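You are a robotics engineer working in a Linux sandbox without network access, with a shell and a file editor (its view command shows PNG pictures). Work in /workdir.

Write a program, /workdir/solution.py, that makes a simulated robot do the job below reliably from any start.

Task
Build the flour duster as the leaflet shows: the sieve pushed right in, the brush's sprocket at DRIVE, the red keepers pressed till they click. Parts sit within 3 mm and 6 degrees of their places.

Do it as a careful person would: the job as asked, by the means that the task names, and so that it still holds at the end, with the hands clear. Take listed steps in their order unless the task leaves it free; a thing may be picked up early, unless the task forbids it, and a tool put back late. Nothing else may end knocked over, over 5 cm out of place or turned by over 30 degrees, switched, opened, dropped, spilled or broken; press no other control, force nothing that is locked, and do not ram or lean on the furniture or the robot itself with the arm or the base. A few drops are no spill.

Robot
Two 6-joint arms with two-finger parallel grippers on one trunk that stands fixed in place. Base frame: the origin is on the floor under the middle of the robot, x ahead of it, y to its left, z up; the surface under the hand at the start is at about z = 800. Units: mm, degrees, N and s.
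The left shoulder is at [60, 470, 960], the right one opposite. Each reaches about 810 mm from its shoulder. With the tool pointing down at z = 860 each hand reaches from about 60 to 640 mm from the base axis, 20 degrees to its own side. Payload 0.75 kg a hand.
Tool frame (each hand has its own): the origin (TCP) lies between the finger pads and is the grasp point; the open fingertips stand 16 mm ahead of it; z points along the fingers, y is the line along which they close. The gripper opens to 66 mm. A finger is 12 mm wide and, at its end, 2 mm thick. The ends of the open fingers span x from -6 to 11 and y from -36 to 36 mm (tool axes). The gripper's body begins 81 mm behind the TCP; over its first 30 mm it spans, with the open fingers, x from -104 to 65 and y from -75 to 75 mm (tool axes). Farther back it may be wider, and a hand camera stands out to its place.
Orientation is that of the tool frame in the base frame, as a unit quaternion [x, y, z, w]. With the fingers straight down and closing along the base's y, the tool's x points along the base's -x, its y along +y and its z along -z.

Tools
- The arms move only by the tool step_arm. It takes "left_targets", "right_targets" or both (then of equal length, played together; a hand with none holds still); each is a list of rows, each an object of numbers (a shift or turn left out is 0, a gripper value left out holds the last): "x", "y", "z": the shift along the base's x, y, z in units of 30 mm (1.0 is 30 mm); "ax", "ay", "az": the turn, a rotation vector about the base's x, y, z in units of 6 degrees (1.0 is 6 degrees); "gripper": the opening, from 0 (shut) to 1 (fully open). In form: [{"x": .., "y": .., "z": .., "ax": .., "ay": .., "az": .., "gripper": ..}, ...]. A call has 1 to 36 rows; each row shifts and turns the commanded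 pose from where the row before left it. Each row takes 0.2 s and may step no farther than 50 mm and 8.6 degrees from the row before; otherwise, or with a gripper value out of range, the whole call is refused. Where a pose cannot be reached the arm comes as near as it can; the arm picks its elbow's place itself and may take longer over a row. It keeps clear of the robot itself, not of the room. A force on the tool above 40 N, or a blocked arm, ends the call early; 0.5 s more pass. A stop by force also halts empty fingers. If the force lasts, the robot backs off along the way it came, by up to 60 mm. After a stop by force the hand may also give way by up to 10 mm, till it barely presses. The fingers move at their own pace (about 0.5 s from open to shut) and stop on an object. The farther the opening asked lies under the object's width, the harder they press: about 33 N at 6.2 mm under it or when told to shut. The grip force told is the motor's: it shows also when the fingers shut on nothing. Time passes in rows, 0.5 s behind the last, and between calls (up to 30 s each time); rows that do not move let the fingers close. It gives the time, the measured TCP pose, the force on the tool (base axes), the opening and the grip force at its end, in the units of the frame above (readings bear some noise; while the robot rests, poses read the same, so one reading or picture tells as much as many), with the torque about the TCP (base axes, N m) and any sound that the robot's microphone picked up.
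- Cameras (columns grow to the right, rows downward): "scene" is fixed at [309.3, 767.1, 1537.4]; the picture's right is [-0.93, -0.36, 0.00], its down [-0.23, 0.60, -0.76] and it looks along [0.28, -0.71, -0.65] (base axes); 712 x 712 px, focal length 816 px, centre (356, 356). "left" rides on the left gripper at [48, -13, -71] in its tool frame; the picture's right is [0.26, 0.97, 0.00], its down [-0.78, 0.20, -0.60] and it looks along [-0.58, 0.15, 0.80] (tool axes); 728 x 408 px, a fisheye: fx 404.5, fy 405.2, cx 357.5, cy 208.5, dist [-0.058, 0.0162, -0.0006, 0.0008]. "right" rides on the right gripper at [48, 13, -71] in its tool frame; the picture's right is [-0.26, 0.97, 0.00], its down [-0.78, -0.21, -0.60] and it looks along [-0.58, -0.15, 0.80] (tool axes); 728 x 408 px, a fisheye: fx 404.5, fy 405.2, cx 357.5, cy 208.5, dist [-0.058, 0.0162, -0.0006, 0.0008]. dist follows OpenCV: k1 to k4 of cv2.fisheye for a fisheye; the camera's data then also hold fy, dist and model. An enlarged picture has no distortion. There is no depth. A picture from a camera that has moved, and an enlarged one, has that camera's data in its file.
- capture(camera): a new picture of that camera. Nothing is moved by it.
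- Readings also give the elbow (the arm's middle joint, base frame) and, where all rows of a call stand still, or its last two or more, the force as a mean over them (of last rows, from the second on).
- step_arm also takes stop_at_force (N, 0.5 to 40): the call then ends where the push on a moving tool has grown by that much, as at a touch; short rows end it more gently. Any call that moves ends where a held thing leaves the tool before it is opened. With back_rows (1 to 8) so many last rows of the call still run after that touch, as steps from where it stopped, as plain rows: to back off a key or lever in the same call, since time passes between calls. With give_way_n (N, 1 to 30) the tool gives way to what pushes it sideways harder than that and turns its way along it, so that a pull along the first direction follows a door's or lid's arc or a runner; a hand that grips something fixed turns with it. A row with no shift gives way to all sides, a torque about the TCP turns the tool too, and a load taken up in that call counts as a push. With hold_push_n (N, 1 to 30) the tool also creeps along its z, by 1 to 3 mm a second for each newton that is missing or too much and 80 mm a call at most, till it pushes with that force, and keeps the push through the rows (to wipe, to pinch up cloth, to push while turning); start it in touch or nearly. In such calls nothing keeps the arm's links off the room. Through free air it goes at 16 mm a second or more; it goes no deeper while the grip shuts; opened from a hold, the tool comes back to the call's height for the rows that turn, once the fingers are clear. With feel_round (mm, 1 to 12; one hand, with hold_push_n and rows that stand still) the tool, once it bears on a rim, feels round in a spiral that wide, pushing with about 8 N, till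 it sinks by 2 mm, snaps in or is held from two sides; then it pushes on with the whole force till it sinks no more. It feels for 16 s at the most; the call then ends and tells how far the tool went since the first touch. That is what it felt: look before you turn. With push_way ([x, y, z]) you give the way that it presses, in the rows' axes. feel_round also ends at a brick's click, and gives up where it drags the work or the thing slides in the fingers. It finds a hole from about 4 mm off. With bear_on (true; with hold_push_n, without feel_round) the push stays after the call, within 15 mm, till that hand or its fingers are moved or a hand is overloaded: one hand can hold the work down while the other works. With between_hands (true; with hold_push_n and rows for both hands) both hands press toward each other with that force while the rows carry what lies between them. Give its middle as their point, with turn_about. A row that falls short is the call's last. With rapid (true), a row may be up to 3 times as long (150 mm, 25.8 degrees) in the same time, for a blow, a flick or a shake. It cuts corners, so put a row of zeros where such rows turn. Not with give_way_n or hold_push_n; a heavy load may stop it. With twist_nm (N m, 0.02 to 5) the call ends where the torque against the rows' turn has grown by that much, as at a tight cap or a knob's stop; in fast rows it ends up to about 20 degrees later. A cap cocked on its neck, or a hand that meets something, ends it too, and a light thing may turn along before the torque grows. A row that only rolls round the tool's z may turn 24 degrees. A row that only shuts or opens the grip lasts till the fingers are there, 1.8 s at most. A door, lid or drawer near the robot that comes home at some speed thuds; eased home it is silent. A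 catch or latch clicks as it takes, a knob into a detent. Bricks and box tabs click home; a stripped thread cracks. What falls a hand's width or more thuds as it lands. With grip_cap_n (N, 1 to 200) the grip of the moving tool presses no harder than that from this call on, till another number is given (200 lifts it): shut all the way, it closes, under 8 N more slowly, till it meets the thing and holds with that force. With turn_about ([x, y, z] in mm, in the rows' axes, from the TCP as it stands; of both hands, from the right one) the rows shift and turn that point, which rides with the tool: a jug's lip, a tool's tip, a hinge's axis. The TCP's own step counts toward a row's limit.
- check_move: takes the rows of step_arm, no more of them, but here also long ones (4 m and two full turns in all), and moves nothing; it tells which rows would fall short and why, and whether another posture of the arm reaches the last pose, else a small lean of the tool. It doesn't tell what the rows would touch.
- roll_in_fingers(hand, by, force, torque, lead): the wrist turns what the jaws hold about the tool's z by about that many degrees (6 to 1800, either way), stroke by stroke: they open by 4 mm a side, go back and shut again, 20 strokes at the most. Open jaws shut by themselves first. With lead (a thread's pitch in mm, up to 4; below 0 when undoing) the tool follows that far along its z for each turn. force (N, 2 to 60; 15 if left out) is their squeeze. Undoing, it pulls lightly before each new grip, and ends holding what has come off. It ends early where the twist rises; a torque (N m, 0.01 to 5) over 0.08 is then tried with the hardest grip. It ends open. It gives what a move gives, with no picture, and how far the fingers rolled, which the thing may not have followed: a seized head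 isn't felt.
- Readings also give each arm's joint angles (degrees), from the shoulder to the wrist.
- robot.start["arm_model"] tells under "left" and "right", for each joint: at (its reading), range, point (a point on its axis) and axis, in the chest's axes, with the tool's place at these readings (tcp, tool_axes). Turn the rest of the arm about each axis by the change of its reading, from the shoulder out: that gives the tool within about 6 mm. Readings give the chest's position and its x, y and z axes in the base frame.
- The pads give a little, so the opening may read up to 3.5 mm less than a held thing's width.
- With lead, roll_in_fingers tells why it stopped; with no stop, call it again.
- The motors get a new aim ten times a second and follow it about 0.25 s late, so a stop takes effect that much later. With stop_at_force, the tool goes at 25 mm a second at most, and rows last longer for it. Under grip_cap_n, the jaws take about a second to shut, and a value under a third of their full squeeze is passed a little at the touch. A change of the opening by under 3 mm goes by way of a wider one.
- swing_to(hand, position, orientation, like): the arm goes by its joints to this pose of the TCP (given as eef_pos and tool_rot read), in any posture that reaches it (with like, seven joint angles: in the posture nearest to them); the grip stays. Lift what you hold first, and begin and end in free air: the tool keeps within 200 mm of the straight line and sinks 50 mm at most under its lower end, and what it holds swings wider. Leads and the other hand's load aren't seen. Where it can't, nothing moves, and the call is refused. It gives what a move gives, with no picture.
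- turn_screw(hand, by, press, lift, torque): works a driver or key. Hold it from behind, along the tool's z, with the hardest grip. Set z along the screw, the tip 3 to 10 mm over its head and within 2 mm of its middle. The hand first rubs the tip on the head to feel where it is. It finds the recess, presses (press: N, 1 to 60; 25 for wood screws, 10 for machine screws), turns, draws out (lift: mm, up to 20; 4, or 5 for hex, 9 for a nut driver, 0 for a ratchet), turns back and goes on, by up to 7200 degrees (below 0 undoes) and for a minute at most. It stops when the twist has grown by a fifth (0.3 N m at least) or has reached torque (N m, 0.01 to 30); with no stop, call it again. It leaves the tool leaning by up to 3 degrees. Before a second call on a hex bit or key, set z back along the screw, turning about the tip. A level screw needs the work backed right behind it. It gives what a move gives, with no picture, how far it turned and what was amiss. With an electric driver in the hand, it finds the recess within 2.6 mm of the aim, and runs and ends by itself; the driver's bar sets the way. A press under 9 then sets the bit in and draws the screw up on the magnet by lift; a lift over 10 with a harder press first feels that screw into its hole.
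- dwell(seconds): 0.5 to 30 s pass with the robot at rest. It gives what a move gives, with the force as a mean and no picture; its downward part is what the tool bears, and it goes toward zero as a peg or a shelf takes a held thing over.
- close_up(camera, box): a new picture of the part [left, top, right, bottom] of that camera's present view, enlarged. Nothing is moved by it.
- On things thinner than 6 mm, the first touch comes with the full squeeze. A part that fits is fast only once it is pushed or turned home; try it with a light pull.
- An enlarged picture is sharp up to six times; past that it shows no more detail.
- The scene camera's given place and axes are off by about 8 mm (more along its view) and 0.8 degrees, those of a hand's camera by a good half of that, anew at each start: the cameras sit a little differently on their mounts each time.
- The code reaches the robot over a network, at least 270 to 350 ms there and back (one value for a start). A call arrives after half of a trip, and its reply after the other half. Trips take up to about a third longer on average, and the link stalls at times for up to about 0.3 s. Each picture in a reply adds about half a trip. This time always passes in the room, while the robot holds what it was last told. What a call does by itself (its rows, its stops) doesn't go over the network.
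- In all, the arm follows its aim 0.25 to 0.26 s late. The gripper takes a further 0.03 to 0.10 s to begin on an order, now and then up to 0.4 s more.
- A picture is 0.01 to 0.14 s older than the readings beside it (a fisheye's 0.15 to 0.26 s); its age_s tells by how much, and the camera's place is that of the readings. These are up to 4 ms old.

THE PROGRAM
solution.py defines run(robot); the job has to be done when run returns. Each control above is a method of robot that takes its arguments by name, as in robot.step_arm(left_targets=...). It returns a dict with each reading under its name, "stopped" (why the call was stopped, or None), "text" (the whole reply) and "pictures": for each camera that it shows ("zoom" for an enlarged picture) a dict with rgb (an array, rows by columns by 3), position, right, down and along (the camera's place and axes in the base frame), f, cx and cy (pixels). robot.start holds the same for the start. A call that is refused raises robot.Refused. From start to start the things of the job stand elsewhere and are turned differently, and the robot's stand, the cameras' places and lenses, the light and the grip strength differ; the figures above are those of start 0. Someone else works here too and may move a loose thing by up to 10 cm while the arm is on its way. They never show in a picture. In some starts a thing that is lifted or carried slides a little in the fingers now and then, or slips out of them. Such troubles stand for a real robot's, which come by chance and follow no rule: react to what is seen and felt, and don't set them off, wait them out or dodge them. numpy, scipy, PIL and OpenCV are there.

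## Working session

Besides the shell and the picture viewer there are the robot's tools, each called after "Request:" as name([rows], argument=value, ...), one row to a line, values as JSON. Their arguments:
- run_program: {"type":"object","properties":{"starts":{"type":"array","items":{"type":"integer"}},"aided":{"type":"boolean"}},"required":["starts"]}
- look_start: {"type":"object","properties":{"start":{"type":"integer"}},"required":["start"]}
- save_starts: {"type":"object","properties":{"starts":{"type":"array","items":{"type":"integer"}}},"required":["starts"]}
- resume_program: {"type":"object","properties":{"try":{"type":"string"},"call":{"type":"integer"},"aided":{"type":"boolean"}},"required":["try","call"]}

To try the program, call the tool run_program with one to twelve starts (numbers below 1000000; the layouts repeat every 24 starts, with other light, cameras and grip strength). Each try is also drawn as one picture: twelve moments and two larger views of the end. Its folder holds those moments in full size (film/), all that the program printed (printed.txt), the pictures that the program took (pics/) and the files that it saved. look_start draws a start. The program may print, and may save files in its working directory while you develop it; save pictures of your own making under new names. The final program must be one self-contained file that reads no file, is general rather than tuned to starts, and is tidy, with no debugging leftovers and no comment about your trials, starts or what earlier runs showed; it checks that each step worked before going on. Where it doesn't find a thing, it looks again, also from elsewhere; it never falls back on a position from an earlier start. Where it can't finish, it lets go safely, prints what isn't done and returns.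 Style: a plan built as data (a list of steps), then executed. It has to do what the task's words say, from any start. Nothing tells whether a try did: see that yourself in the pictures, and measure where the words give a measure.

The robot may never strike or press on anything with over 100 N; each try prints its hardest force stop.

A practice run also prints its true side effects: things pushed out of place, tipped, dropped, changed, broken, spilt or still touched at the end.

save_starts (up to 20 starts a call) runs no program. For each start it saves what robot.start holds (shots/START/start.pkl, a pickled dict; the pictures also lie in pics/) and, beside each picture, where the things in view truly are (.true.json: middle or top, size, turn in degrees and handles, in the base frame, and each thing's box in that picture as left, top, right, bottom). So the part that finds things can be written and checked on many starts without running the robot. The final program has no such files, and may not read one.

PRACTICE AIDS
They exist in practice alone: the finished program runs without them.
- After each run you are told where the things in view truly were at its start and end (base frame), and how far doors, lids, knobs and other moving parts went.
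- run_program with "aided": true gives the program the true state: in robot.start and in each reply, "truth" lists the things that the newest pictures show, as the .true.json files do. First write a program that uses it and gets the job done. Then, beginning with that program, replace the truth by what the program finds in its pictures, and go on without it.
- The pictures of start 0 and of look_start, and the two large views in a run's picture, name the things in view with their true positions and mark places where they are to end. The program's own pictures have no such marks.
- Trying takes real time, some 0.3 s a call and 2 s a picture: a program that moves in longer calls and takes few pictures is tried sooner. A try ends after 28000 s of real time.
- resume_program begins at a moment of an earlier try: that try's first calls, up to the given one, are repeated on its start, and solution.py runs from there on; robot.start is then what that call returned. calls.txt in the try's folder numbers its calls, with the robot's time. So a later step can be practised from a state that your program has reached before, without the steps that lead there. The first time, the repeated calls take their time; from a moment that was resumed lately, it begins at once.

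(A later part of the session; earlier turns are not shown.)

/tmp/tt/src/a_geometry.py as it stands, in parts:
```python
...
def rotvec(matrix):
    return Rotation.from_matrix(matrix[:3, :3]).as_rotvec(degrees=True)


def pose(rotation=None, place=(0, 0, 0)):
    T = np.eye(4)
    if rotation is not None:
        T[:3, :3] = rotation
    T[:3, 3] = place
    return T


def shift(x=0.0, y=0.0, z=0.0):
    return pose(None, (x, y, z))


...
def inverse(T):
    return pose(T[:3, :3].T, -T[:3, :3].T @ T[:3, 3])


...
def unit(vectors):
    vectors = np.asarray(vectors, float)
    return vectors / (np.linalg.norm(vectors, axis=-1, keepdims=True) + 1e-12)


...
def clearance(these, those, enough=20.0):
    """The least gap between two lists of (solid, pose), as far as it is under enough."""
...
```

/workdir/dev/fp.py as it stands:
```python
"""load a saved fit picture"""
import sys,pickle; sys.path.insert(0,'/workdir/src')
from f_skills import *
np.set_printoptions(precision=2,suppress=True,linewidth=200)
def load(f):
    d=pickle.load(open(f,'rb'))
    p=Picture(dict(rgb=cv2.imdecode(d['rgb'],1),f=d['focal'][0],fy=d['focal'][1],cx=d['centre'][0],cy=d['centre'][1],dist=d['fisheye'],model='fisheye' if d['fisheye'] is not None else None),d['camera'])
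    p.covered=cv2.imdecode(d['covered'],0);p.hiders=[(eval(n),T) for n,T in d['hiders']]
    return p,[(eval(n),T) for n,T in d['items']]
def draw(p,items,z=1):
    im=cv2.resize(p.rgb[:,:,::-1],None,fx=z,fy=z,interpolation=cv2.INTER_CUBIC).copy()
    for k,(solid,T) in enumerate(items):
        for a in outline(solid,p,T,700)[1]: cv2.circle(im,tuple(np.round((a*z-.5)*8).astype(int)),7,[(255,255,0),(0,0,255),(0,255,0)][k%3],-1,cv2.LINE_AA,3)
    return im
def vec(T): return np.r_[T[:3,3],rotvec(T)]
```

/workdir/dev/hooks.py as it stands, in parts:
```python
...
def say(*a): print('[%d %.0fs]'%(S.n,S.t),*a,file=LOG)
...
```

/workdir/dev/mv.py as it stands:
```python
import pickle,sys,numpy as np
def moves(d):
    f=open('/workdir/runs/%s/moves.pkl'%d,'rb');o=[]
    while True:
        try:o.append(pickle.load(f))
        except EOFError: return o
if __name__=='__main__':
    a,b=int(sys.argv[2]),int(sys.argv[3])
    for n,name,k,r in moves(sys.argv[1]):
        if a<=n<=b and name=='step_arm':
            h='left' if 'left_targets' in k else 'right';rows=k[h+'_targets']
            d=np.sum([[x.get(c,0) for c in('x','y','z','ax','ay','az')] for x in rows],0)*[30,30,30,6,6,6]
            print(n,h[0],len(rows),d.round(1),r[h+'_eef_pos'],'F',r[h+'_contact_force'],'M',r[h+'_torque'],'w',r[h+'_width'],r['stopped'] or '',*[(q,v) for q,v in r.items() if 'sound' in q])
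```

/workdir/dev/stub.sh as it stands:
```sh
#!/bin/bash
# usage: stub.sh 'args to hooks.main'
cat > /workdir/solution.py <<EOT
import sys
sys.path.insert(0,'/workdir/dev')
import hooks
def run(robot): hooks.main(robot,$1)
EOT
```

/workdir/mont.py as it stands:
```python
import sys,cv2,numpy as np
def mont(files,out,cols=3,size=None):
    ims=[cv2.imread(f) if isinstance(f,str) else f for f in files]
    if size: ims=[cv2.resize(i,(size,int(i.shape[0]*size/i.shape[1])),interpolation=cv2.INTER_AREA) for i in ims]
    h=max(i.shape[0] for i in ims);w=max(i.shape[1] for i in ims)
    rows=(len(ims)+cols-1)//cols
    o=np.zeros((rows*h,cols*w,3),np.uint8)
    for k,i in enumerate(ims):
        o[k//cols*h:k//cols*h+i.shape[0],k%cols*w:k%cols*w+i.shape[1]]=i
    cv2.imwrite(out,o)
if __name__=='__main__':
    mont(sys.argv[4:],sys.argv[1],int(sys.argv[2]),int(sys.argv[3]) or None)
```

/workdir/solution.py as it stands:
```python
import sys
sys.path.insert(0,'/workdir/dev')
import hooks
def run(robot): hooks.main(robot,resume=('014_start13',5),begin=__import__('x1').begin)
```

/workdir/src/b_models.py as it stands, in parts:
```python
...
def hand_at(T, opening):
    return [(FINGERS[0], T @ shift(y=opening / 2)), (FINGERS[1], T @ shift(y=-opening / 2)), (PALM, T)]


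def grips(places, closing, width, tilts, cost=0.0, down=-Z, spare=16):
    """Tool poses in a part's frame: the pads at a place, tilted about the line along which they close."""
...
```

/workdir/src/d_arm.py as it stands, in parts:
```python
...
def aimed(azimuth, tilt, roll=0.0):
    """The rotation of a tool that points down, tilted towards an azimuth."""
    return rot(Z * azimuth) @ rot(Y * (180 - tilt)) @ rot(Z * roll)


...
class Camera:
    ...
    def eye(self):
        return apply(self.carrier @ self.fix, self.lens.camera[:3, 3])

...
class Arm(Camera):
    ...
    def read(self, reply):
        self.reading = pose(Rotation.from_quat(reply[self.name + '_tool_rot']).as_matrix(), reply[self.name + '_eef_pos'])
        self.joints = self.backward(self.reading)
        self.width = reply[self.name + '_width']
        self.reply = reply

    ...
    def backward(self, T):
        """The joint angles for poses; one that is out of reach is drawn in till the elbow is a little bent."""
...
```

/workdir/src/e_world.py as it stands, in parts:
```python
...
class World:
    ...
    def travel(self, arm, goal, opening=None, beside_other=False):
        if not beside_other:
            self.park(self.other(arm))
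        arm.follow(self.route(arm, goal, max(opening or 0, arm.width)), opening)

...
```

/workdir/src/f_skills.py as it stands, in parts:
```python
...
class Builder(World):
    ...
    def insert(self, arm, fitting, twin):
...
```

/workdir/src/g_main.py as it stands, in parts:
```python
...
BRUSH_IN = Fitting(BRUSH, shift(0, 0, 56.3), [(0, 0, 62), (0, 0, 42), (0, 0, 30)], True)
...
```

View /tmp/m.png

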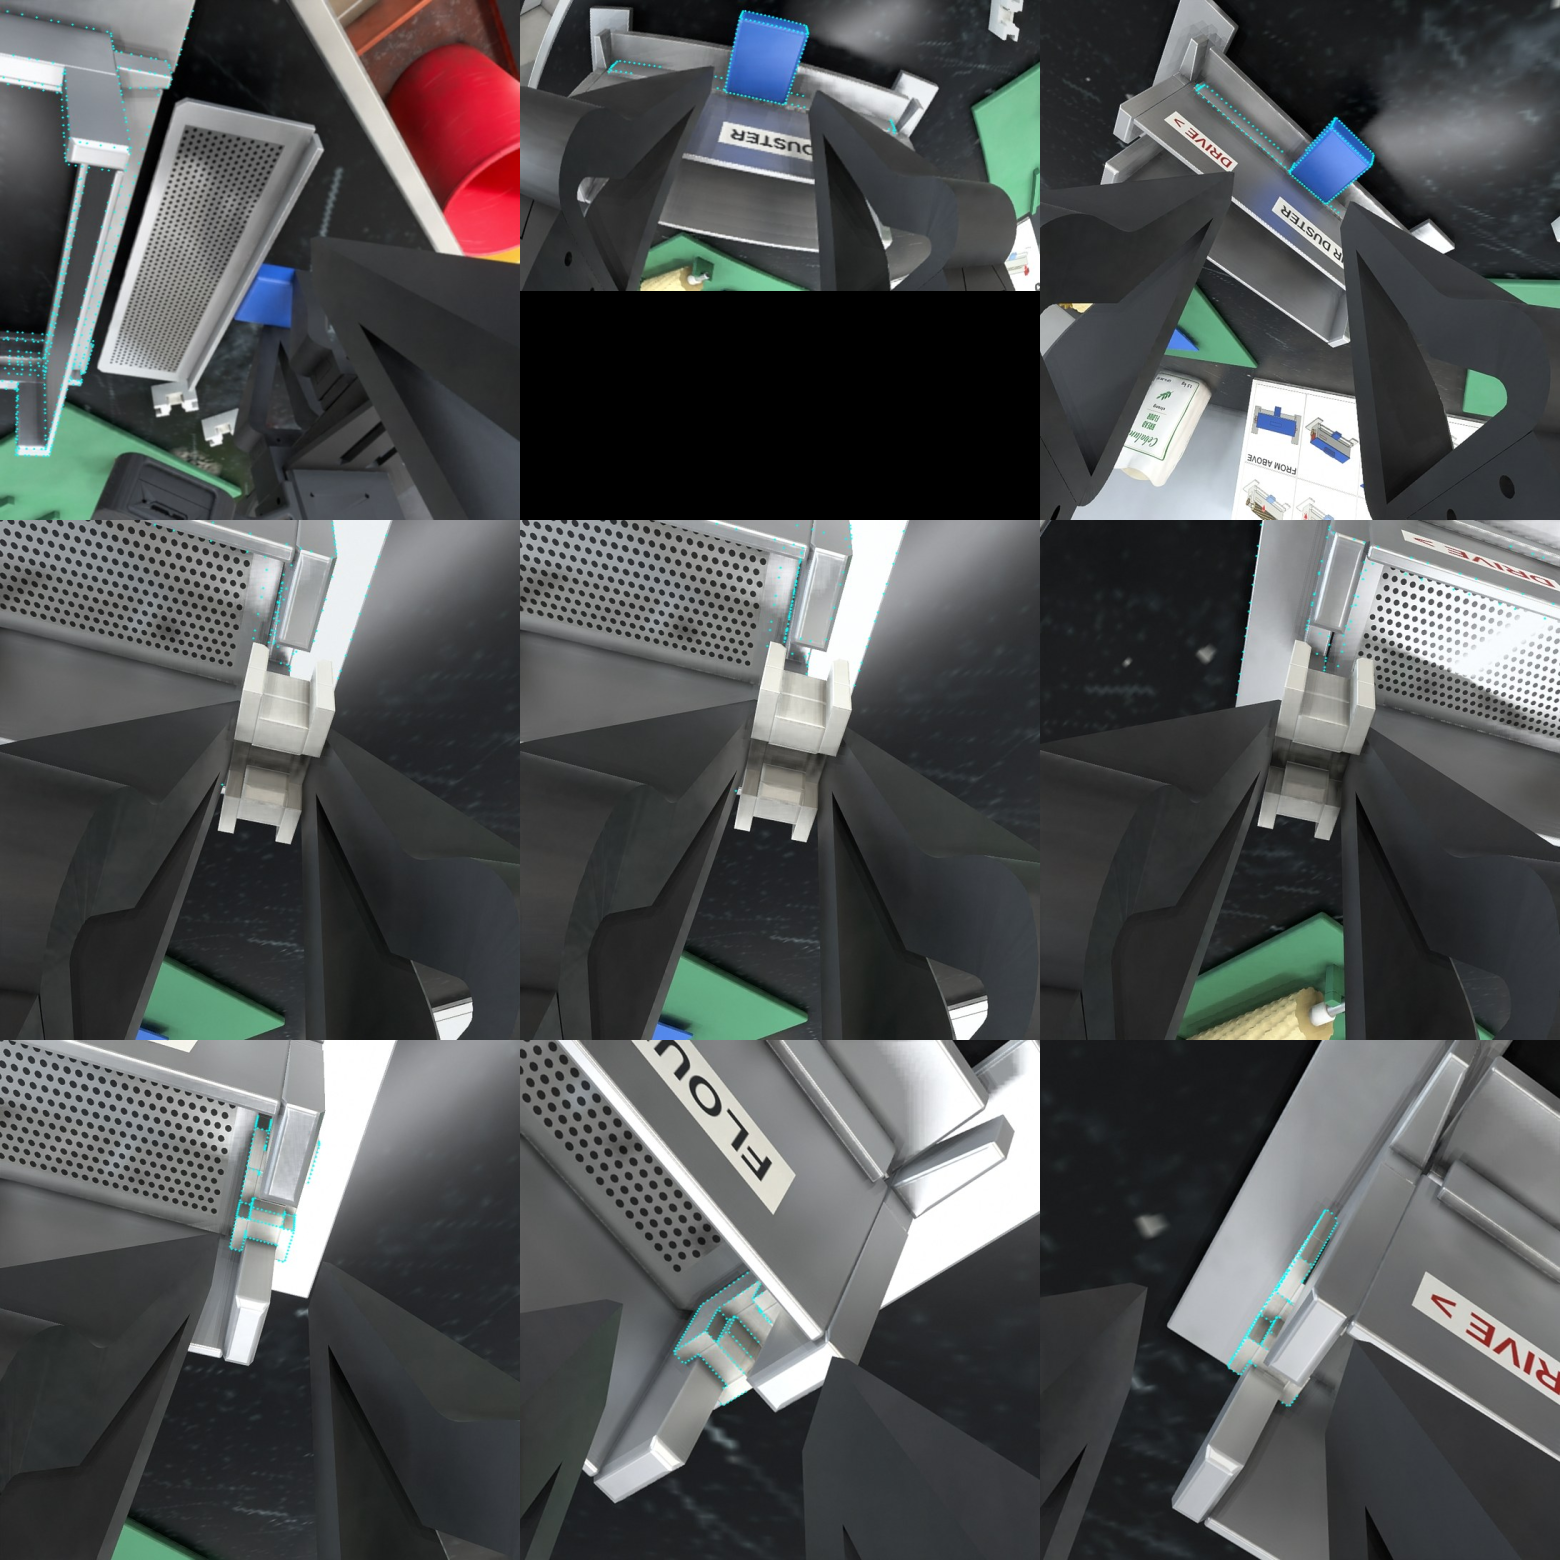

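```bash
cd /workdir; cat > dev/mj.py <<'EOF'
import sys;sys.path.insert(0,'/workdir/dev');sys.path.insert(0,'/workdir/src')
from mv import moves
from d_arm import *
np.set_printoptions(precision=2,suppress=True,linewidth=200,sign=' ',floatmode='fixed')
class A(Arm):
    def __init__(s,sign): s.shoulder=np.array([60,470*sign,960.]);s.offsets=np.zeros(6)
a,b=int(sys.argv[2]),int(sys.argv[3]);last={}
for n,name,k,r in moves(sys.argv[1]):
    if name!='step_arm': continue
    h='left' if 'left_targets' in k else 'right';arm=A(1 if h=='left' else -1)
    T=pose(Rotation.from_quat(r[h+'_tool_rot']).as_matrix(),r[h+'_eef_pos'])
    if a<=n<=b and h in last:
        C=last[h].copy()
        for x in k[h+'_targets']:
            C=pose(rot([x.get(c,0)*6 for c in('ax','ay','az')])@C[:3,:3],C[:3,3]+[x.get(c,0)*30 for c in 'xyz'])
        q0=arm.backward(last[h])
        print(n,len(k[h+'_targets']),'cmd',arm.backward(C)-q0,'got',arm.backward(T)-q0,'d',T[:3,3]-last[h][:3,3])
    last[h]=T
EOF
python dev/mj.py 018_start13 206 214;echo; python dev/mj.py 018_start13 230 239; echo; python dev/mj.py 018_start13 260 269
cat > /tmp/a.py <<'EOF'
import sys;sys.path.insert(0,'/workdir/src')
from g_main import *
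g=BRUSH.grips[7];print(g.pose.round(2))
for z in (26,28,30,32,34):
  for w in (41.2,44.2):
    end=shift(z=z)@BRUSH_IN.seat@g.pose
    print(z,w,clearance(hand_at(end,w),[(TROUGH.solid,np.eye(4))],5))
EOF
python /tmp/a.py
```

```text
206 2 cmd [-0.00 -0.00  0.00  0.08 -0.34  1.03] got [ 0.04 -0.12 -0.10 -0.12 -0.12  0.89] d [ 0.70 -0.60  1.80]
207 4 cmd [ 0.27  1.57  1.59 -0.53 -1.96  0.36] got [ 0.15  0.01  1.63 -0.54 -2.40  0.55] d [ 0.90 -1.00 -8.00]
208 2 cmd [-0.23  0.25 -0.38  0.26  0.41 -0.30] got [-0.09  0.08 -0.32  0.31  0.74 -0.35] d [-0.90  0.90  0.60]
209 2 cmd [ 0.23  0.16  0.40 -0.26 -0.35  0.26] got [-0.01 -0.04  0.20 -0.21 -0.42  0.22] d [ 0.00 -1.00 -0.50]
210 2 cmd [ 0.07  0.19  0.09  0.26  0.34 -0.26] got [ 0.04  0.09  0.34  0.31 -0.04 -0.34] d [-0.20  2.00 -2.90]
211 2 cmd [ 0.00  0.00  0.00 -0.18 -0.52  0.21] got [-0.00  0.17  0.01 -0.20  0.15  0.30] d [-1.00 -0.10 -1.70]
212 2 cmd [ 0.04 -0.47 -0.63 -0.07 -0.01 -0.21] got [ 0.05  0.07 -0.56 -0.10 -0.13 -0.39] d [ 2.30 -1.70  2.60]
213 2 cmd [-0.00  0.00  0.00  0.22  0.67  0.28] got [ 0.03 -0.09  0.01  0.17  0.25  0.60] d [-0.10  1.20  0.60]
214 5 cmd [-0.04  1.23  1.81 -0.18 -2.40  0.35] got [ 0.04  0.12  0.98 -0.20 -1.48  0.06] d [ 0.40 -0.60 -5.90]

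230 2 cmd [ 0.17  1.61 -3.86 -0.44  3.36 -0.42] got [ 0.09  1.54 -3.31 -0.24  3.23 -0.26] d [ 1.20 -1.20  2.40]
231 3 cmd [ 0.06  0.25  1.74 -0.01 -1.72 -0.08] got [ 0.05  0.44  0.95 -0.14 -1.30 -0.16] d [ 0.20 -0.10 -9.00]
232 2 cmd [ 0.00  0.00  0.00  0.29 -0.18  0.25] got [ 0.12  0.04  0.07  0.01 -0.32  0.28] d [ 1.40  0.40 -0.60]
233 2 cmd [-0.25 -1.37  0.09  0.12  0.26 -0.24] got [ 0.06 -0.01  0.00  0.09  0.14  0.04] d [ 0.20  1.00  0.00]
234 2 cmd [-0.16 -0.20  0.09  0.03 -0.34 -0.24] got [-0.23 -0.04  0.02  0.14  0.14 -0.42] d [-1.60 -1.00  0.20]
235 2 cmd [-0.00 -0.00 -0.00  0.16 -0.26  0.16] got [-0.01 -0.05  0.45  0.21 -0.95  0.04] d [ 1.50 -0.40 -1.70]
236 2 cmd [ 0.26 -0.17 -0.52 -0.42  0.69  0.14] got [ 0.06 -0.09 -0.01 -0.45  0.50  0.24] d [-1.80  0.30  0.80]
237 2 cmd [ 0.02 -0.03 -0.36  0.26  0.20 -0.26] got [-0.03 -0.03 -0.86  0.34  0.57 -0.50] d [ 1.80 -0.40  4.80]
238 5 cmd [-0.05  1.88  1.75 -0.08 -2.12  0.08] got [ 0.02  0.08  2.06 -0.11 -2.39  0.18] d [ -0.50   0.40 -11.30]
239 11 cmd [-0.23  2.02  4.42  0.09 -6.08  0.23] got [-0.02  1.63  4.03 -0.16 -6.12  0.47] d [  0.20  -0.50 -35.40]

260 2 cmd [-0.56 -0.92  2.69  1.08 -2.65  0.44] got [-0.60 -1.29  2.60  0.57 -2.60  0.11] d [-4.00 -0.60 -1.20]
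261 4 cmd [ 0.26  1.74  0.96  0.24 -1.30  0.08] got [ 0.00  0.15  0.79  0.31 -1.01  0.19] d [ 0.90  0.60 -5.40]
262 2 cmd [ 0.04  0.51 -0.39 -0.25 -0.29 -0.27] got [ 0.04  0.52  0.11 -0.08 -0.28 -0.20] d [ 0.10  0.00 -5.40]
263 2 cmd [ 0.00 -0.00  0.00  0.29 -0.23  0.24] got [ 0.07  0.03 -0.05  0.30 -0.47  0.14] d [ 2.30 -0.80  0.20]
264 2 cmd [-0.00 -0.00 -0.00 -0.44  0.39  0.12] got [-0.03 -0.05  0.29 -0.43 -0.23  0.09] d [-1.70 -0.40 -1.10]
265 2 cmd [-0.25  0.02 -0.41  0.40  0.72 -0.36] got [ 0.03  0.03 -0.42  0.32  0.99 -0.12] d [ 0.40  2.00  1.60]
266 2 cmd [ 0.00  0.00  0.00 -0.42 -0.33  0.34] got [-0.03  0.04 -0.08  0.06 -0.06  0.11] d [ 0.20 -0.50  0.10]
267 2 cmd [-0.00  0.00 -0.00 -0.32 -0.11 -0.31] got [-0.00  0.02 -0.05 -0.53 -0.02  0.04] d [-1.40 -1.10  0.10]
268 5 cmd [ 0.05  0.63  2.02  0.06 -2.12 -0.02] got [ 0.08  0.27  1.67  0.02 -2.20 -0.06] d [  0.60   0.70 -10.90]
269 12 cmd [-0.06  2.37  3.87  0.02 -5.93 -0.04] got [ 0.00  2.11  3.87  0.01 -6.23 -0.06] d [ -0.10   0.40 -38.20]
[[-1.   0.   0.   2.2]
 [ 0.   1.   0.   0. ]
 [ 0.   0.  -1.  11. ]
 [ 0.   0.   0.   1. ]]
26 41.2 0.8067455264576342
26 44.2 -0.5531704661541186
28 41.2 1.3624999999999972
28 44.2 0.29076580636233373
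30 41.2 2.494618071490539
30 44.2 1.0246874999999989
32 41.2 2.524687499999999
32 44.2 1.9786383513952401
34 41.2 3.862812499999997
34 44.2 2.362812499999997
```

```bash
cd /workdir; cat > dev/x2.py <<'EOF'
from hooks import *
import pickle
def go(job):
    for a in job.arms: a.push=np.zeros(6)
    arm=job.left;job.travel(arm,pose(aimed(-56,0),(470,110,950)))
    r=job.scene.robot;out=[]
    def call(tag,rows=None,**k):
        arm.read(r.step_arm(left_targets=rows,**k) if rows else r.dwell(seconds=0.5))
        out.append((tag,arm.joints,arm.reading[:3,3]))
        say(tag,np.array2string(arm.joints,precision=2,floatmode='fixed'),arm.reading[:3,3])
    for i in range(4): call('dwell')
    for i in range(8): call('null',[{'x':0.0}])
    for i in range(8): call('tiny',[{'x':0.001*(-1)**i},{'x':0.0}])
    for i in range(3): call('dwell')
    for i in range(8): call('ud3',[{'z':1/3}]*1+[{'z':-1/9}]*3+[{'x':0.0}])
    for i in range(8): call('ud12',[{'z':1/3}]*1+[{'z':-1/36}]*12+[{'x':0.0}])
    for i in range(6): call('null6',[{'x':0.0}]*6)
    # dither with decaying amplitude
    def dither(A,n):
        pts=[np.zeros(3)]+[A*(1-k/n)*(-1)**k*np.array([1,0.3,1.]) for k in range(n)]+[np.zeros(3)]
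        return [dict(zip('xyz',map(float,(b-a)/30))) for a,b in zip(pts,pts[1:])]+[{'x':0.0}]
    for i in range(6): call('dith',dither(5,8))
EOF
dev/stub.sh "resume=('014_start13',5),upto=5,extra=__import__('x2').go"
```

```text
(no output)
```

Request:
resume_program(try="014_start13", call=126, aided=true)

```text
start 13: the program ran to its end; ended at 365 s after 53 calls; force stops 0; side effects: none; picture: runs/019_start13/film.png
truly, at the start (base frame, mm): flour duster trough middle [666.0, 27.0, 844.0], turned -81.0 degrees; sieve drawer middle [708.0, 380.0, 824.0], turned 96.0 degrees; shaft bearing middle [484.0, 145.0, 809.0], turned -90.0 degrees; shaft bearing middle [486.0, 76.0, 809.0], turned 60.0 degrees; brush roller middle [536.0, -263.0, 833.0], turned -89.0 degrees; duster lid middle [663.0, -313.0, 824.0], turned -83.0 degrees; bearing keeper middle [449.0, 418.0, 813.0], turned -151.0 degrees; bearing keeper middle [540.0, 300.0, 821.0], turned -33.0 degrees; green parts board middle [640.0, 320.0, 808.0], turned -90.0 degrees
truly, at the end (base frame, mm): flour duster trough middle [401.0, 53.0, 844.0], turned -145.0 degrees; sieve drawer middle [708.0, 380.0, 824.0], turned 96.0 degrees; shaft bearing middle [442.0, 245.0, 809.0], turned -121.0 degrees; shaft bearing middle [442.0, 314.0, 809.0], turned 75.0 degrees; brush roller middle [536.0, -263.0, 833.0], turned -89.0 degrees; duster lid middle [663.0, -313.0, 824.0], turned -83.0 degrees; bearing keeper middle [449.0, 418.0, 813.0], turned -151.0 degrees; bearing keeper middle [540.0, 300.0, 821.0], turned -33.0 degrees; green parts board middle [640.0, 320.0, 808.0], turned -90.0 degrees; green fittings board middle [610.0, -257.0, 818.0], turned -89.0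 degrees; flour duster leaflet middle [897.0, 48.0, 933.0], turned -92.0 degrees
```

```bash
cd /workdir; cut -d']' -f2- runs/019_start13/trace.txt
```

```text
 dwell [-40.59  43.14  46.33  -1.44  91.30  17.54] [471.2 111.  941.4]
 dwell [-40.60  43.03  46.52  -1.42  91.10  17.43] [471.2 110.9 941.4]
 dwell [-40.61  43.07  46.44  -1.42  91.13  17.43] [471.3 110.8 941.4]
 dwell [-40.61  43.10  46.40  -1.42  91.15  17.42] [471.3 110.7 941.4]
 null [-40.62  43.12  46.36  -1.42  91.17  17.41] [471.3 110.6 941.4]
 null [-40.62  43.12  46.38  -1.42  91.15  17.41] [471.3 110.6 941.3]
 null [-40.63  43.14  46.34  -1.42  91.17  17.40] [471.3 110.5 941.3]
 null [-40.66  43.29  46.08  -1.33  91.41  17.47] [471.3 110.5 941.2]
 null [-40.66  43.29  46.10  -1.33  91.39  17.47] [471.3 110.5 941.1]
 null [-40.66  43.29  46.12  -1.33  91.37  17.47] [471.3 110.5 941. ]
 null [-40.65  43.34  46.07  -1.33  91.37  17.48] [471.5 110.5 940.8]
 null [-40.66  43.32  46.13  -1.33  91.33  17.48] [471.4 110.5 940.7]
 tiny [-40.66  43.31  46.17  -1.33  91.30  17.48] [471.4 110.5 940.5]
 tiny [-40.66  43.31  46.19  -1.33  91.28  17.48] [471.4 110.5 940.4]
 tiny [-40.65  43.27  46.31  -1.33  91.20  17.48] [471.3 110.6 940.2]
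 tiny [-40.65  43.37  46.15  -1.35  91.38  17.48] [471.2 110.6 940.1]
 tiny [-40.65  43.37  46.16  -1.35  91.36  17.48] [471.2 110.6 940. ]
 tiny [-40.65  43.37  46.18  -1.35  91.34  17.48] [471.2 110.6 939.9]
 tiny [-40.65  43.37  46.20  -1.35  91.32  17.48] [471.2 110.6 939.8]
 tiny [-40.65  43.37  46.22  -1.35  91.30  17.48] [471.2 110.6 939.7]
 dwell [-40.67  43.34  46.29  -1.35  91.26  17.46] [471.  110.5 939.6]
 dwell [-40.67  43.34  46.31  -1.35  91.24  17.46] [471.  110.5 939.5]
 dwell [-40.67  43.34  46.31  -1.35  91.24  17.46] [471.  110.5 939.5]
 ud3 [-40.67  43.40  45.93  -1.33  91.45  17.46] [471.5 110.2 940.9]
 ud3 [-40.64  43.42  45.65  -1.42  91.57  17.49] [471.9 109.9 942.2]
 ud3 [-40.65  43.41  45.78  -1.42  91.45  17.47] [471.8 109.8 941.6]
 ud3 [-40.65  43.41  45.80  -1.42  91.43  17.47] [471.8 109.8 941.5]
 ud3 [-40.70  43.42  45.93  -1.33  91.42  17.43] [471.4 110.  940.7]
 ud3 [-40.70  43.56  45.66  -1.33  91.56  17.43] [471.7 109.7 940.8]
 ud3 [-40.67  43.37  45.73  -1.42  91.55  17.46] [471.6 109.8 942.3]
 ud3 [-40.70  43.45  45.82  -1.33  91.52  17.42] [471.4 109.9 941.1]
 ud12 [-40.69  43.53  45.86  -1.35  91.51  17.59] [471.3 110.  940.1]
 ud12 [-40.70  43.60  45.66  -1.35  91.64  17.58] [471.4 109.8 940.5]
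 ud12 [-40.73  43.62  45.38  -1.35  91.89  17.55] [471.3 109.6 941.7]
 ud12 [-40.73  43.59  45.47  -1.35  91.83  17.54] [471.2 109.6 941.5]
 ud12 [-40.71  43.63  44.99  -1.33  92.17  17.55] [471.7 109.5 943.7]
 ud12 [-40.77  43.57  45.50  -1.24  91.84  17.51] [471.1 109.7 941.5]
 ud12 [-40.72  43.59  45.27  -1.38  92.15  17.55] [470.9 109.9 942.6]
 ud12 [-40.72  43.46  45.38  -1.33  91.95  17.56] [471.3 109.8 943.3]
 null6 [-40.76  43.59  45.19  -1.24  92.13  17.52] [471.2 109.8 943. ]
 null6 [-40.78  43.56  45.29  -1.24  92.07  17.50] [471.  109.7 942.8]
 null6 [-40.73  43.66  45.14  -1.38  92.21  17.54] [471.  109.7 942.6]
 null6 [-40.74  43.63  45.23  -1.38  92.14  17.53] [470.9 109.7 942.4]
 null6 [-40.74  43.63  45.25  -1.38  92.12  17.53] [470.9 109.7 942.3]
 null6 [-40.74  43.56  45.42  -1.38  92.03  17.53] [470.7 109.8 942.1]
 dith [-40.69  43.54  45.78  -1.38  91.69  17.59] [471.  110.2 940.4]
 dith [-40.76  43.59  45.94  -1.29  91.61  17.52] [470.5 110.1 939.1]
 dith [-40.80  43.72  45.54  -1.29  91.88  17.48] [470.6 109.6 939.9]
 dith [-40.81  43.79  45.51  -1.29  91.84  17.48] [470.7 109.4 939.4]
 dith [-40.87  43.71  45.77  -1.31  91.77  17.42] [469.8 109.3 938.8]
 dith [-40.81  43.71  46.01  -1.33  91.65  17.48] [469.8 109.9 937.6]
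 cpu 2
```

```bash
cd /workdir; cat > dev/x2.py <<'EOF'
from hooks import *
import pickle
def go(job):
    for a in job.arms: a.push=np.zeros(6)
    arm=job.left;job.travel(arm,pose(aimed(-56,0),(400,130,920)))
    r=job.scene.robot;rad=unit((400-60,130-470,0));tan=np.cross(Z,rad);F=np.array([rad,tan,Z]);P0=arm.reading;C=np.zeros(3)
    def row(v): return dict(zip('xyz',map(float,np.array(v,float)@F/30)))
    def call(tag,vs,**k):
        C[:]+=np.sum(vs,0)
        arm.read(r.step_arm(left_targets=[row(v) for v in vs],**k))
        d=F@(arm.reading[:3,3]-P0[:3,3])
        say(tag,C,d-C,np.array2string(F@rotvec(arm.reading@inverse(P0)),precision=2,floatmode='fixed'),np.array(arm.reply['left_joint angles'])[[0,1,3,4,5,6]])
    O=(0,0,0)
    for i in range(12): call('z',[(0,0,-.5),O])
    for i in range(14): call('r',[(.5,0,0),O])
    for i in range(6): call('big',[(0,0,12),O,(0,0,-12),O])
    for i in range(8): call('bigr',[(.5,0,12),O,(0,0,-12),O])
    for i in range(8): call('big-r',[(-.5,0,12),O,(0,0,-12),O])
    for i in range(6): call('bigt',[(0,.5,12),O,(0,0,-12),O])
    for i in range(6): call('big-t',[(0,-.5,12),O,(0,0,-12),O])
EOF
```

```text
(no output)
```

Request:
resume_program(try="014_start13", call=126)

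```text
start 13: the program ran to its end; ended at 352 s after 62 calls; force stops 0; side effects: none; picture: runs/020_start13/film.png
truly, at the start (base frame, mm): flour duster trough middle [666.0, 27.0, 844.0], turned -81.0 degrees; sieve drawer middle [708.0, 380.0, 824.0], turned 96.0 degrees; shaft bearing middle [484.0, 145.0, 809.0], turned -90.0 degrees; shaft bearing middle [486.0, 76.0, 809.0], turned 60.0 degrees; brush roller middle [536.0, -263.0, 833.0], turned -89.0 degrees; duster lid middle [663.0, -313.0, 824.0], turned -83.0 degrees; bearing keeper middle [449.0, 418.0, 813.0], turned -151.0 degrees; bearing keeper middle [540.0, 300.0, 821.0], turned -33.0 degrees; green parts board middle [640.0, 320.0, 808.0], turned -90.0 degrees
truly, at the end (base frame, mm): flour duster trough middle [401.0, 53.0, 844.0], turned -145.0 degrees; sieve drawer middle [708.0, 380.0, 824.0], turned 96.0 degrees; shaft bearing middle [442.0, 245.0, 809.0], turned -121.0 degrees; shaft bearing middle [442.0, 314.0, 809.0], turned 75.0 degrees; brush roller middle [536.0, -263.0, 833.0], turned -89.0 degrees; duster lid middle [663.0, -313.0, 824.0], turned -83.0 degrees; bearing keeper middle [449.0, 418.0, 813.0], turned -151.0 degrees; bearing keeper middle [540.0, 300.0, 821.0], turned -33.0 degrees; green parts board middle [640.0, 320.0, 808.0], turned -90.0 degrees; green fittings board middle [610.0, -257.0, 818.0], turned -89.0 degrees
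```

```bash
cd /workdir; cut -d']' -f2- runs/020_start13/trace.txt
```

```text
 z [ 0.   0.  -0.5] [ 0.3  0.1 -0.6] [ 0.08  0.14 -0.00] [ 44.6  28.1  78.3   1.4  74.1 -14. ]
 z [ 0.  0. -1.] [1.3 0.1 0. ] [ 0.03 -0.11  0.00] [ 44.6  28.1  78.2   1.4  73.9 -14. ]
 z [ 0.   0.  -1.5] [1.3 0.1 0.4] [ 0.03 -0.11  0.00] [ 44.6  28.2  78.2   1.4  73.9 -14. ]
 z [ 0.  0. -2.] [2.  0.1 0.8] [ 0.09 -0.33  0.00] [ 44.6  28.2  78.2   1.4  73.7 -14. ]
 z [ 0.   0.  -2.5] [2.  0.1 1.1] [ 0.06 -0.22  0.00] [ 44.5  28.2  78.2   1.4  73.7 -14. ]
 z [ 0.  0. -3.] [2.  0.1 1.5] [ 0.06 -0.22  0.00] [ 44.5  28.2  78.2   1.4  73.7 -14. ]
 z [ 0.   0.  -3.5] [2.8 0.4 1.6] [-0.02 -0.36  0.00] [ 44.5  28.2  78.3   1.4  73.4 -14. ]
 z [ 0.  0. -4.] [2.6 0.4 1.9] [-0.02 -0.36  0.00] [ 44.5  28.2  78.3   1.4  73.4 -14. ]
 z [ 0.   0.  -4.5] [2.6 0.4 2.1] [-0.02 -0.36  0.00] [ 44.5  28.3  78.3   1.4  73.4 -14. ]
 z [ 0.  0. -5.] [2.5 0.4 2.5] [-0.02 -0.36  0.00] [ 44.5  28.3  78.3   1.4  73.3 -14. ]
 z [ 0.   0.  -5.5] [3.  0.4 2.7] [ 0.05 -0.58  0.01] [ 44.5  28.3  78.4   1.4  73.1 -14. ]
 z [ 0.  0. -6.] [3.2 0.6 2.8] [ 0.02 -0.47  0.01] [ 44.5  28.3  78.4   1.4  73.1 -14. ]
 r [ 0.5  0.  -6. ] [2.5 0.6 2.5] [ 0.02 -0.47  0.01] [ 44.5  28.3  78.4   1.4  73.1 -14. ]
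 r [ 1.  0. -6.] [1.8 0.2 0.7] [ 0.09 -0.33  0.00] [ 44.5  28.5  78.4   1.4  73.1 -14.1]
 r [ 1.5  0.  -6. ] [1.3 0.2 0.7] [ 0.09 -0.33  0.00] [ 44.5  28.6  78.4   1.4  73.1 -14.1]
 r [ 2.  0. -6.] [ 0.8  0.4 -1.1] [ 0.03 -0.11  0.00] [ 44.5  28.8  78.4   1.4  73.1 -14.1]
 r [ 2.5  0.  -6. ] [ 0.5  0.4 -1. ] [ 0.03 -0.11  0.00] [ 44.5  28.8  78.3   1.4  73.1 -14.1]
 r [ 3.  0. -6.] [ 1.1  0.4 -0.8] [-0.05 -0.25  0.00] [ 44.5  29.   78.    1.4  73.2 -14.1]
 r [ 3.5  0.  -6. ] [ 1.   0.5 -0.5] [-0.05 -0.25  0.00] [ 44.5  29.   77.8   1.4  73.3 -14.1]
 r [ 4.  0. -6.] [ 0.6  0.5 -0.4] [-0.05 -0.25  0.00] [ 44.5  29.1  77.8   1.4  73.3 -14.1]
 r [ 4.5  0.  -6. ] [ 0.5  0.5 -0.2] [-0.05 -0.25  0.00] [ 44.5  29.1  77.6   1.4  73.4 -14.1]
 r [ 5.  0. -6.] [ 1.6  0.6 -0.6] [-0.05 -0.25  0.00] [ 44.5  29.4  77.2   1.4  73.5 -14.1]
 r [ 5.5  0.  -6. ] [ 1.2  0.6 -0.6] [-0.05 -0.25  0.00] [ 44.5  29.4  77.2   1.4  73.5 -14.1]
 r [ 6.  0. -6.] [ 1.2  0.7 -0.2] [-0.05 -0.25  0.00] [ 44.5  29.5  77.    1.4  73.6 -14.1]
 r [ 6.5  0.  -6. ] [ 1.1  0.6 -0.9] [-0.05 -0.25  0.00] [ 44.5  29.7  76.8   1.4  73.7 -14.1]
 r [ 7.  0. -6.] [ 1.2  0.6 -0.8] [-0.05 -0.25  0.00] [ 44.5  29.8  76.7   1.4  73.7 -14.1]
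 big [ 7.  0. -6.] [3.8 0.8 3.4] [-0.06 -0.61  0.01] [ 44.5  29.8  75.8   1.4  74.2 -14.1]
 big [ 7.  0. -6.] [3.9 0.7 2.9] [-0.06 -0.61  0.01] [ 44.5  29.8  75.9   1.4  74.1 -14.1]
 big [ 7.  0. -6.] [4.  0.7 3.4] [-0.06 -0.61  0.01] [ 44.5  29.8  75.7   1.4  74.2 -14.1]
 big [ 7.  0. -6.] [3.6 0.6 2.2] [ 0.02 -0.47  0.01] [ 44.5  29.9  75.9   1.4  74.1 -14.1]
 big [ 7.  0. -6.] [4.  0.6 2.5] [-0.06 -0.61  0.01] [ 44.5  29.9  75.8   1.4  74.1 -14.1]
 big [ 7.  0. -6.] [4.3 0.7 3.1] [-0.06 -0.61  0.01] [ 44.5  29.9  75.7   1.4  74.2 -14.1]
 bigr [ 7.5  0.  -6. ] [4.4 0.7 3. ] [-0.06 -0.61  0.01] [ 44.5  30.   75.5   1.4  74.2 -14.1]
 bigr [ 8.  0. -6.] [4.1 0.8 2.2] [ 0.02 -0.47  0.01] [ 44.5  30.1  75.5   1.4  74.2 -14.1]
 bigr [ 8.5  0.  -6. ] [4.2 0.7 3.7] [-0.06 -0.61  0.01] [ 44.5  30.1  75.2   1.4  74.4 -14.1]
 bigr [ 9.  0. -6.] [4.8 0.8 3. ] [-0.06 -0.61  0.01] [ 44.5  30.4  74.9   1.4  74.5 -14.1]
 bigr [ 9.5  0.  -6. ] [4.5 0.8 3.2] [-0.06 -0.61  0.01] [ 44.5  30.4  74.8   1.4  74.6 -14.1]
 bigr [10.  0. -6.] [4.7 0.8 3.1] [-0.06 -0.61  0.01] [ 44.5  30.6  74.5   1.4  74.7 -14.1]
 bigr [10.5  0.  -6. ] [4.9 0.8 3.1] [-0.06 -0.61  0.01] [ 44.5  30.7  74.3   1.4  74.8 -14.1]
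 bigr [11.  0. -6.] [4.8 0.8 3.5] [-0.06 -0.61  0.01] [ 44.5  30.8  74.    1.4  74.9 -14.1]
 big-r [10.5  0.  -6. ] [4.3 0.9 1.5] [ 0.13 -0.44  0.01] [ 44.5  30.8  74.4   1.4  74.8 -14.1]
 big-r [10.  0. -6.] [4.4 0.8 1.2] [ 0.09 -0.33  0.00] [ 44.5  30.8  74.4   1.4  74.8 -14.1]
 big-r [ 9.5  0.  -6. ] [ 4.1  0.9 -0.3] [ 0.06 -0.22  0.00] [ 44.5  30.8  74.7   1.4  74.7 -14.1]
 big-r [ 9.  0. -6.] [ 3.9  0.9 -1.2] [ 0.03 -0.11  0.00] [ 44.5  30.8  74.9   1.4  74.5 -14.1]
 big-r [ 8.5  0.  -6. ] [ 4.2  0.9 -2.1] [0.00 0.00 0.00] [ 44.5  30.8  75.1   1.4  74.4 -14.1]
 big-r [ 8.  0. -6.] [ 3.8  0.9 -3.3] [ 0.08  0.14 -0.00] [ 44.5  30.8  75.4   1.4  74.3 -14.1]
 big-r [ 7.5  0.  -6. ] [ 3.9  0.9 -3.3] [0.05 0.25 0.10] [ 44.5  30.8  75.4   1.4  74.4 -14.1]
 big-r [ 7.  0. -6.] [ 4.2  0.8 -4.1] [0.08 0.14 0.10] [ 44.5  30.8  75.6   1.4  74.1 -14.1]
 bigt [ 7.   0.5 -6. ] [ 3.   0.5 -5. ] [ 0.02  0.36 -0.00] [ 44.5  30.8  75.8   1.4  74.1 -14.1]
 bigt [ 7.  1. -6.] [ 3.3 -0.  -4.6] [-0.06  0.22 -0.00] [ 44.5  30.7  75.8   1.4  74.1 -14.2]
 bigt [ 7.   1.5 -6. ] [ 2.8 -0.4 -5.2] [ 0.02  0.36 -0.00] [ 44.4  30.7  75.9   1.4  74.1 -14.2]
 bigt [ 7.  2. -6.] [ 3.1 -0.2 -4.5] [-0.06  0.22 -0.00] [ 44.3  30.7  75.9   1.4  74.1 -14.3]
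 bigt [ 7.   2.5 -6. ] [ 4.  -0.5 -3.5] [ 0.08  0.14 -0.00] [ 44.3  30.7  75.7   1.4  74.2 -14.3]
 bigt [ 7.  3. -6.] [ 2.9  0.3 -4.2] [-0.06  0.22 -0.00] [ 44.2  30.6  75.9   1.4  74.1 -14.5]
 big-t [ 7.   2.5 -6. ] [ 3.5  0.8 -3.8] [-0.03  0.11 -0.00] [ 44.2  30.6  75.8   1.4  74.1 -14.5]
 big-t [ 7.  2. -6.] [ 3.8  1.3 -3.5] [ 0.08  0.14 -0.00] [ 44.2  30.6  75.7   1.4  74.1 -14.5]
 big-t [ 7.   1.5 -6. ] [ 3.1  1.8 -3.9] [-0.06  0.22 -0.00] [ 44.2  30.6  75.9   1.4  74.1 -14.5]
 big-t [ 7.  1. -6.] [ 3.5  2.4 -3.2] [ 0.08  0.14 -0.00] [ 44.2  30.6  75.7   1.4  74.2 -14.4]
 big-t [ 7.   0.5 -6. ] [ 3.4  2.8 -3.5] [ 0.08  0.14 -0.00] [ 44.2  30.6  75.8   1.4  74.1 -14.3]
 big-t [ 7.  0. -6.] [ 2.5  2.2 -4.4] [-0.06  0.22  0.10] [ 44.3  30.5  76.    1.4  74.  -14.2]
 cpu 2
```

```bash
cd /workdir; python - <<'EOF'
import json,glob
f=sorted(glob.glob('shots/*/pics/*scene.true.json'))[0]
d=json.load(open(f))
for t in (d if isinstance(d,list) else d.get('things',d)):
    print({k:v for k,v in t.items() if k!='box'})
EOF
cat > /tmp/a.py <<'EOF'
sys=__import__('sys');sys.path.insert(0,'/workdir/dev')
from fp import *
ims=[]
for n,b in (('245_view',(300,0,728,330)),('275_view',(300,0,728,330)),('172_lineup',(0,0,428,330))):
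    p,it=load('/workdir/runs/018_start13/fits/%s.pkl'%n);p.hiders=[]
    print(p.size)
    im=draw(p,it[:1],1.5);b=[int(v*1.5) for v in b];ims.append(im[b[1]:b[3],b[0]:b[2]])
cv2.imwrite('/tmp/m.png',np.hstack(ims))
EOF
python /tmp/a.py
```

```text
{'name': 'flour duster trough', 'centre': [600.0, -22.0, 844.0], 'size': [240.0, 120.0, 88.0], 'yaw': 129.0, 'tilt': 0, 'foot_top_z': [800.0, 888.0]}
{'name': 'sieve drawer', 'centre': [743.0, 353.0, 821.0], 'size': [178.0, 104.0, 14.0], 'yaw': -129.0, 'tilt': 8, 'foot_top_z': [800.0, 843.0]}
{'name': 'shaft bearing', 'centre': [356.0, 220.0, 809.0], 'size': [15.0, 32.0, 18.0], 'yaw': -60.0, 'tilt': 0, 'foot_top_z': [800.0, 818.0]}
{'name': 'shaft bearing', 'centre': [493.0, 164.0, 813.0], 'size': [15.0, 32.0, 18.0], 'yaw': 103.0, 'tilt': 16, 'foot_top_z': [800.0, 827.0]}
{'name': 'brush roller', 'centre': [521.0, -344.0, 833.0], 'size': [224.0, 41.0, 41.0], 'yaw': -85.0, 'tilt': 11, 'foot_top_z': [809.0, 857.0]}
{'name': 'duster lid', 'centre': [636.0, -304.0, 824.0], 'size': [198.0, 64.0, 32.0], 'yaw': -110.0, 'tilt': 0, 'foot_top_z': [808.0, 840.0]}
{'name': 'bearing keeper', 'centre': [511.0, 382.0, 821.0], 'size': [15.0, 32.0, 27.0], 'yaw': 141.0, 'tilt': 0, 'foot_top_z': [808.0, 835.0]}
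{'name': 'bearing keeper', 'centre': [428.0, 252.0, 813.0], 'size': [15.0, 32.0, 27.0], 'yaw': -37.0, 'tilt': 0, 'foot_top_z': [800.0, 827.0]}
{'name': 'green parts board', 'centre': [640.0, 270.0, 808.0], 'size': [256.0, 266.0, 17.0], 'yaw': -90.0, 'tilt': 0, 'foot_top_z': [800.0, 817.0]}
[728 728]
[728 728]
[728 728]
```

View /tmp/m.png

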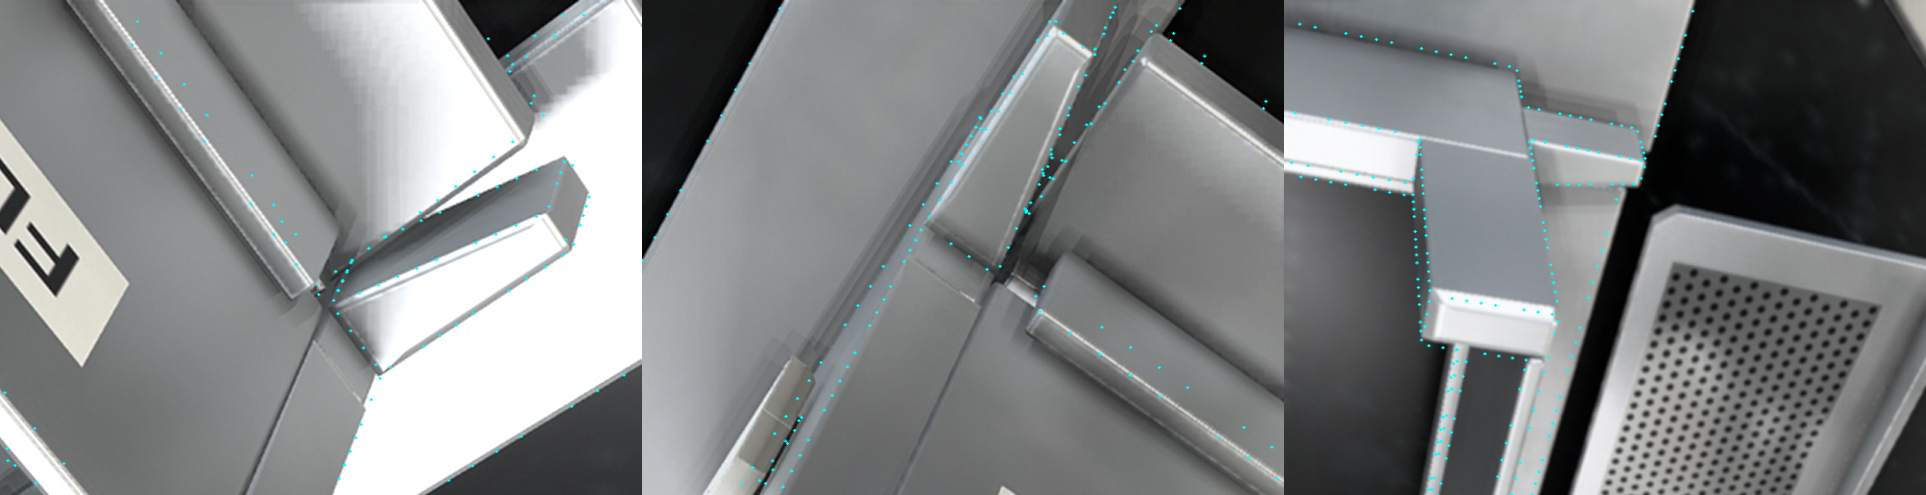

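```bash
cd /workdir; cat dev/nu.py | head -60; cat dev/t25.py | head -40
```

```text
import os
os.environ['OMP_NUM_THREADS']=os.environ['OPENBLAS_NUM_THREADS']='1'
import sys,pickle,time,glob
sys.path[:0]=['/workdir/src','/workdir']
from c_vision import *
from mont import mont
import base
np.set_printoptions(precision=2, suppress=True, linewidth=170)
def D(k): return pickle.load(open('/workdir/dev/D_%s.pkl'%k,'rb'))
def P(p):
    q=Picture(p,base.cam_pose(p));q.d=p;return q
def W0(t): return flat(*t['centre'][:2],t['centre'][2]-t['size'][2]/2,t['yaw'])
def draw(s,p,T,sc=1,im=None,col=(255,255,0),hiders=(),cut=True,m=15):
    if im is None: im=cv2.resize(p.rgb[:,:,::-1],None,fx=sc,fy=sc,interpolation=cv2.INTER_CUBIC).copy()
    k,u,n=outline(s,p,T,3000)
    for a in u: cv2.circle(im,tuple(np.round((a*sc-.5)*8).astype(int)),8,col,-1,cv2.LINE_AA,3)
    if cut and len(u):
        a=np.maximum(u.min(0)*sc-m,0).astype(int);b=(u.max(0)*sc+m).astype(int);im=im[a[1]:b[1],a[0]:b[0]]
    return im
def sq(im,n=400):
    s=n/max(im.shape[:2]);return cv2.resize(im,None,fx=s,fy=s,interpolation=cv2.INTER_AREA if s<1 else cv2.INTER_CUBIC)
def fit_shape(build,par,free,views,widths=(3,2,1.5,1,1),step=2.,colours=None,prior=2):
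    for wd in widths:
        s=Solid(build(**par),colours,step);I,Jx,t=s.samples[:,0].astype(int),s.samples[:,1].astype(int),s.samples[:,3:4]
        def pts(pieces): V=np.vstack(pieces);return V[I]*(1-t)+V[Jx]*t
        dP=[(pts(build(**{**par,f:par[f]+.01}))-s.points) for f in free];N=len(free)+6*len(views);data=[]
        for v,(p,T) in enumerate(views):
            k,u,n=outline(s,p,T,900);fine=max(.7,.22*p.focal[0]/norm(T[:3,3]-p.camera[:3,3]))*wd
            off,st=edges_near(s,p,k,u,n,4*fine);J=np.zeros((len(k),N),np.float32)
            for i,e in enumerate(np.eye(6)): J[:,len(free)+6*v+i]=((p.project(apply(nudge(T,e*.01),s.points[k]))-u)*n).sum(1)*100
            for i,d in enumerate(dP): J[:,i]=((p.project(apply(T,s.points[k]+d[k]))-u)*n).sum(1)*100
            data.append((J/fine,off/fine,st))
        J,off,st=[np.vstack(a) for a in zip(*data)];x=np.zeros(N)
        for it in range(6):
            m=st*np.exp(-.5*(off-(J@x)[:,None])**2);b=m/(m.sum(1,keepdims=True)+.15)*.1
            x=np.linalg.solve((J.T*b.sum(1))@J+np.eye(N)/prior**2,J.T@(b*off).sum(1))
        for i,f in enumerate(free): par[f]=round(float(par[f]+x[i]),2)
        for v in range(len(views)): views[v][1]=nudge(views[v][1],x[len(free)+6*v:][:6])
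    print('score',m.max(1).mean());return par
def defaults(f):
    import inspect
    return {k:v.default for k,v in inspect.signature(f).parameters.items()}
from nu import *
def go(key,part,span,step=1):
    o=[];t0=time.time();V=D(key)[::step]
    for d in V:
        p=P(d);t=d['t'];place=np.array(t['centre'],float) if part.solid.radius>50 and key[0]=='h' else p.on_plane(p.size/2,t['centre'][2])
        q,T=recognise(part,p,place,span)
        alt=[track(part,p,T@o_,(2,6,2,2) if part.solid.radius>50 else (1,4,4,4),2)[0] for o_ in part.lookalikes]
        per=360 if len(part.twins)==1 else 180
        ye=(heading(T[:,0])-t['yaw']+per/2)%per-per/2;te=angle_between(T[:3,2],Z)-t['tilt']*(part is not BRUSH)
        if part is BRUSH: te=0
        o.append('%.1f%s%s'%(q,'/%.1f'%max(alt) if alt else '',' !y%.0f t%.0f'%(ye,te) if abs(ye)>12 and t['tilt']<60 or abs(te)>12 else ''))
    print(key,'%.1fs'%((time.time()-t0)/len(V)),' '.join(o),flush=True)
for k in sys.argv[1:]:
    go(k,{'trough':TROUGH,'drawer':SIEVE,'bearing':BEARING,'keeper':KEEPER,'roller':BRUSH,'dusterlid':LID}[k[6:]],25 if k[6:] in('bearing','keeper') else 60,2 if k=='hzoom_trough' else 1)
```

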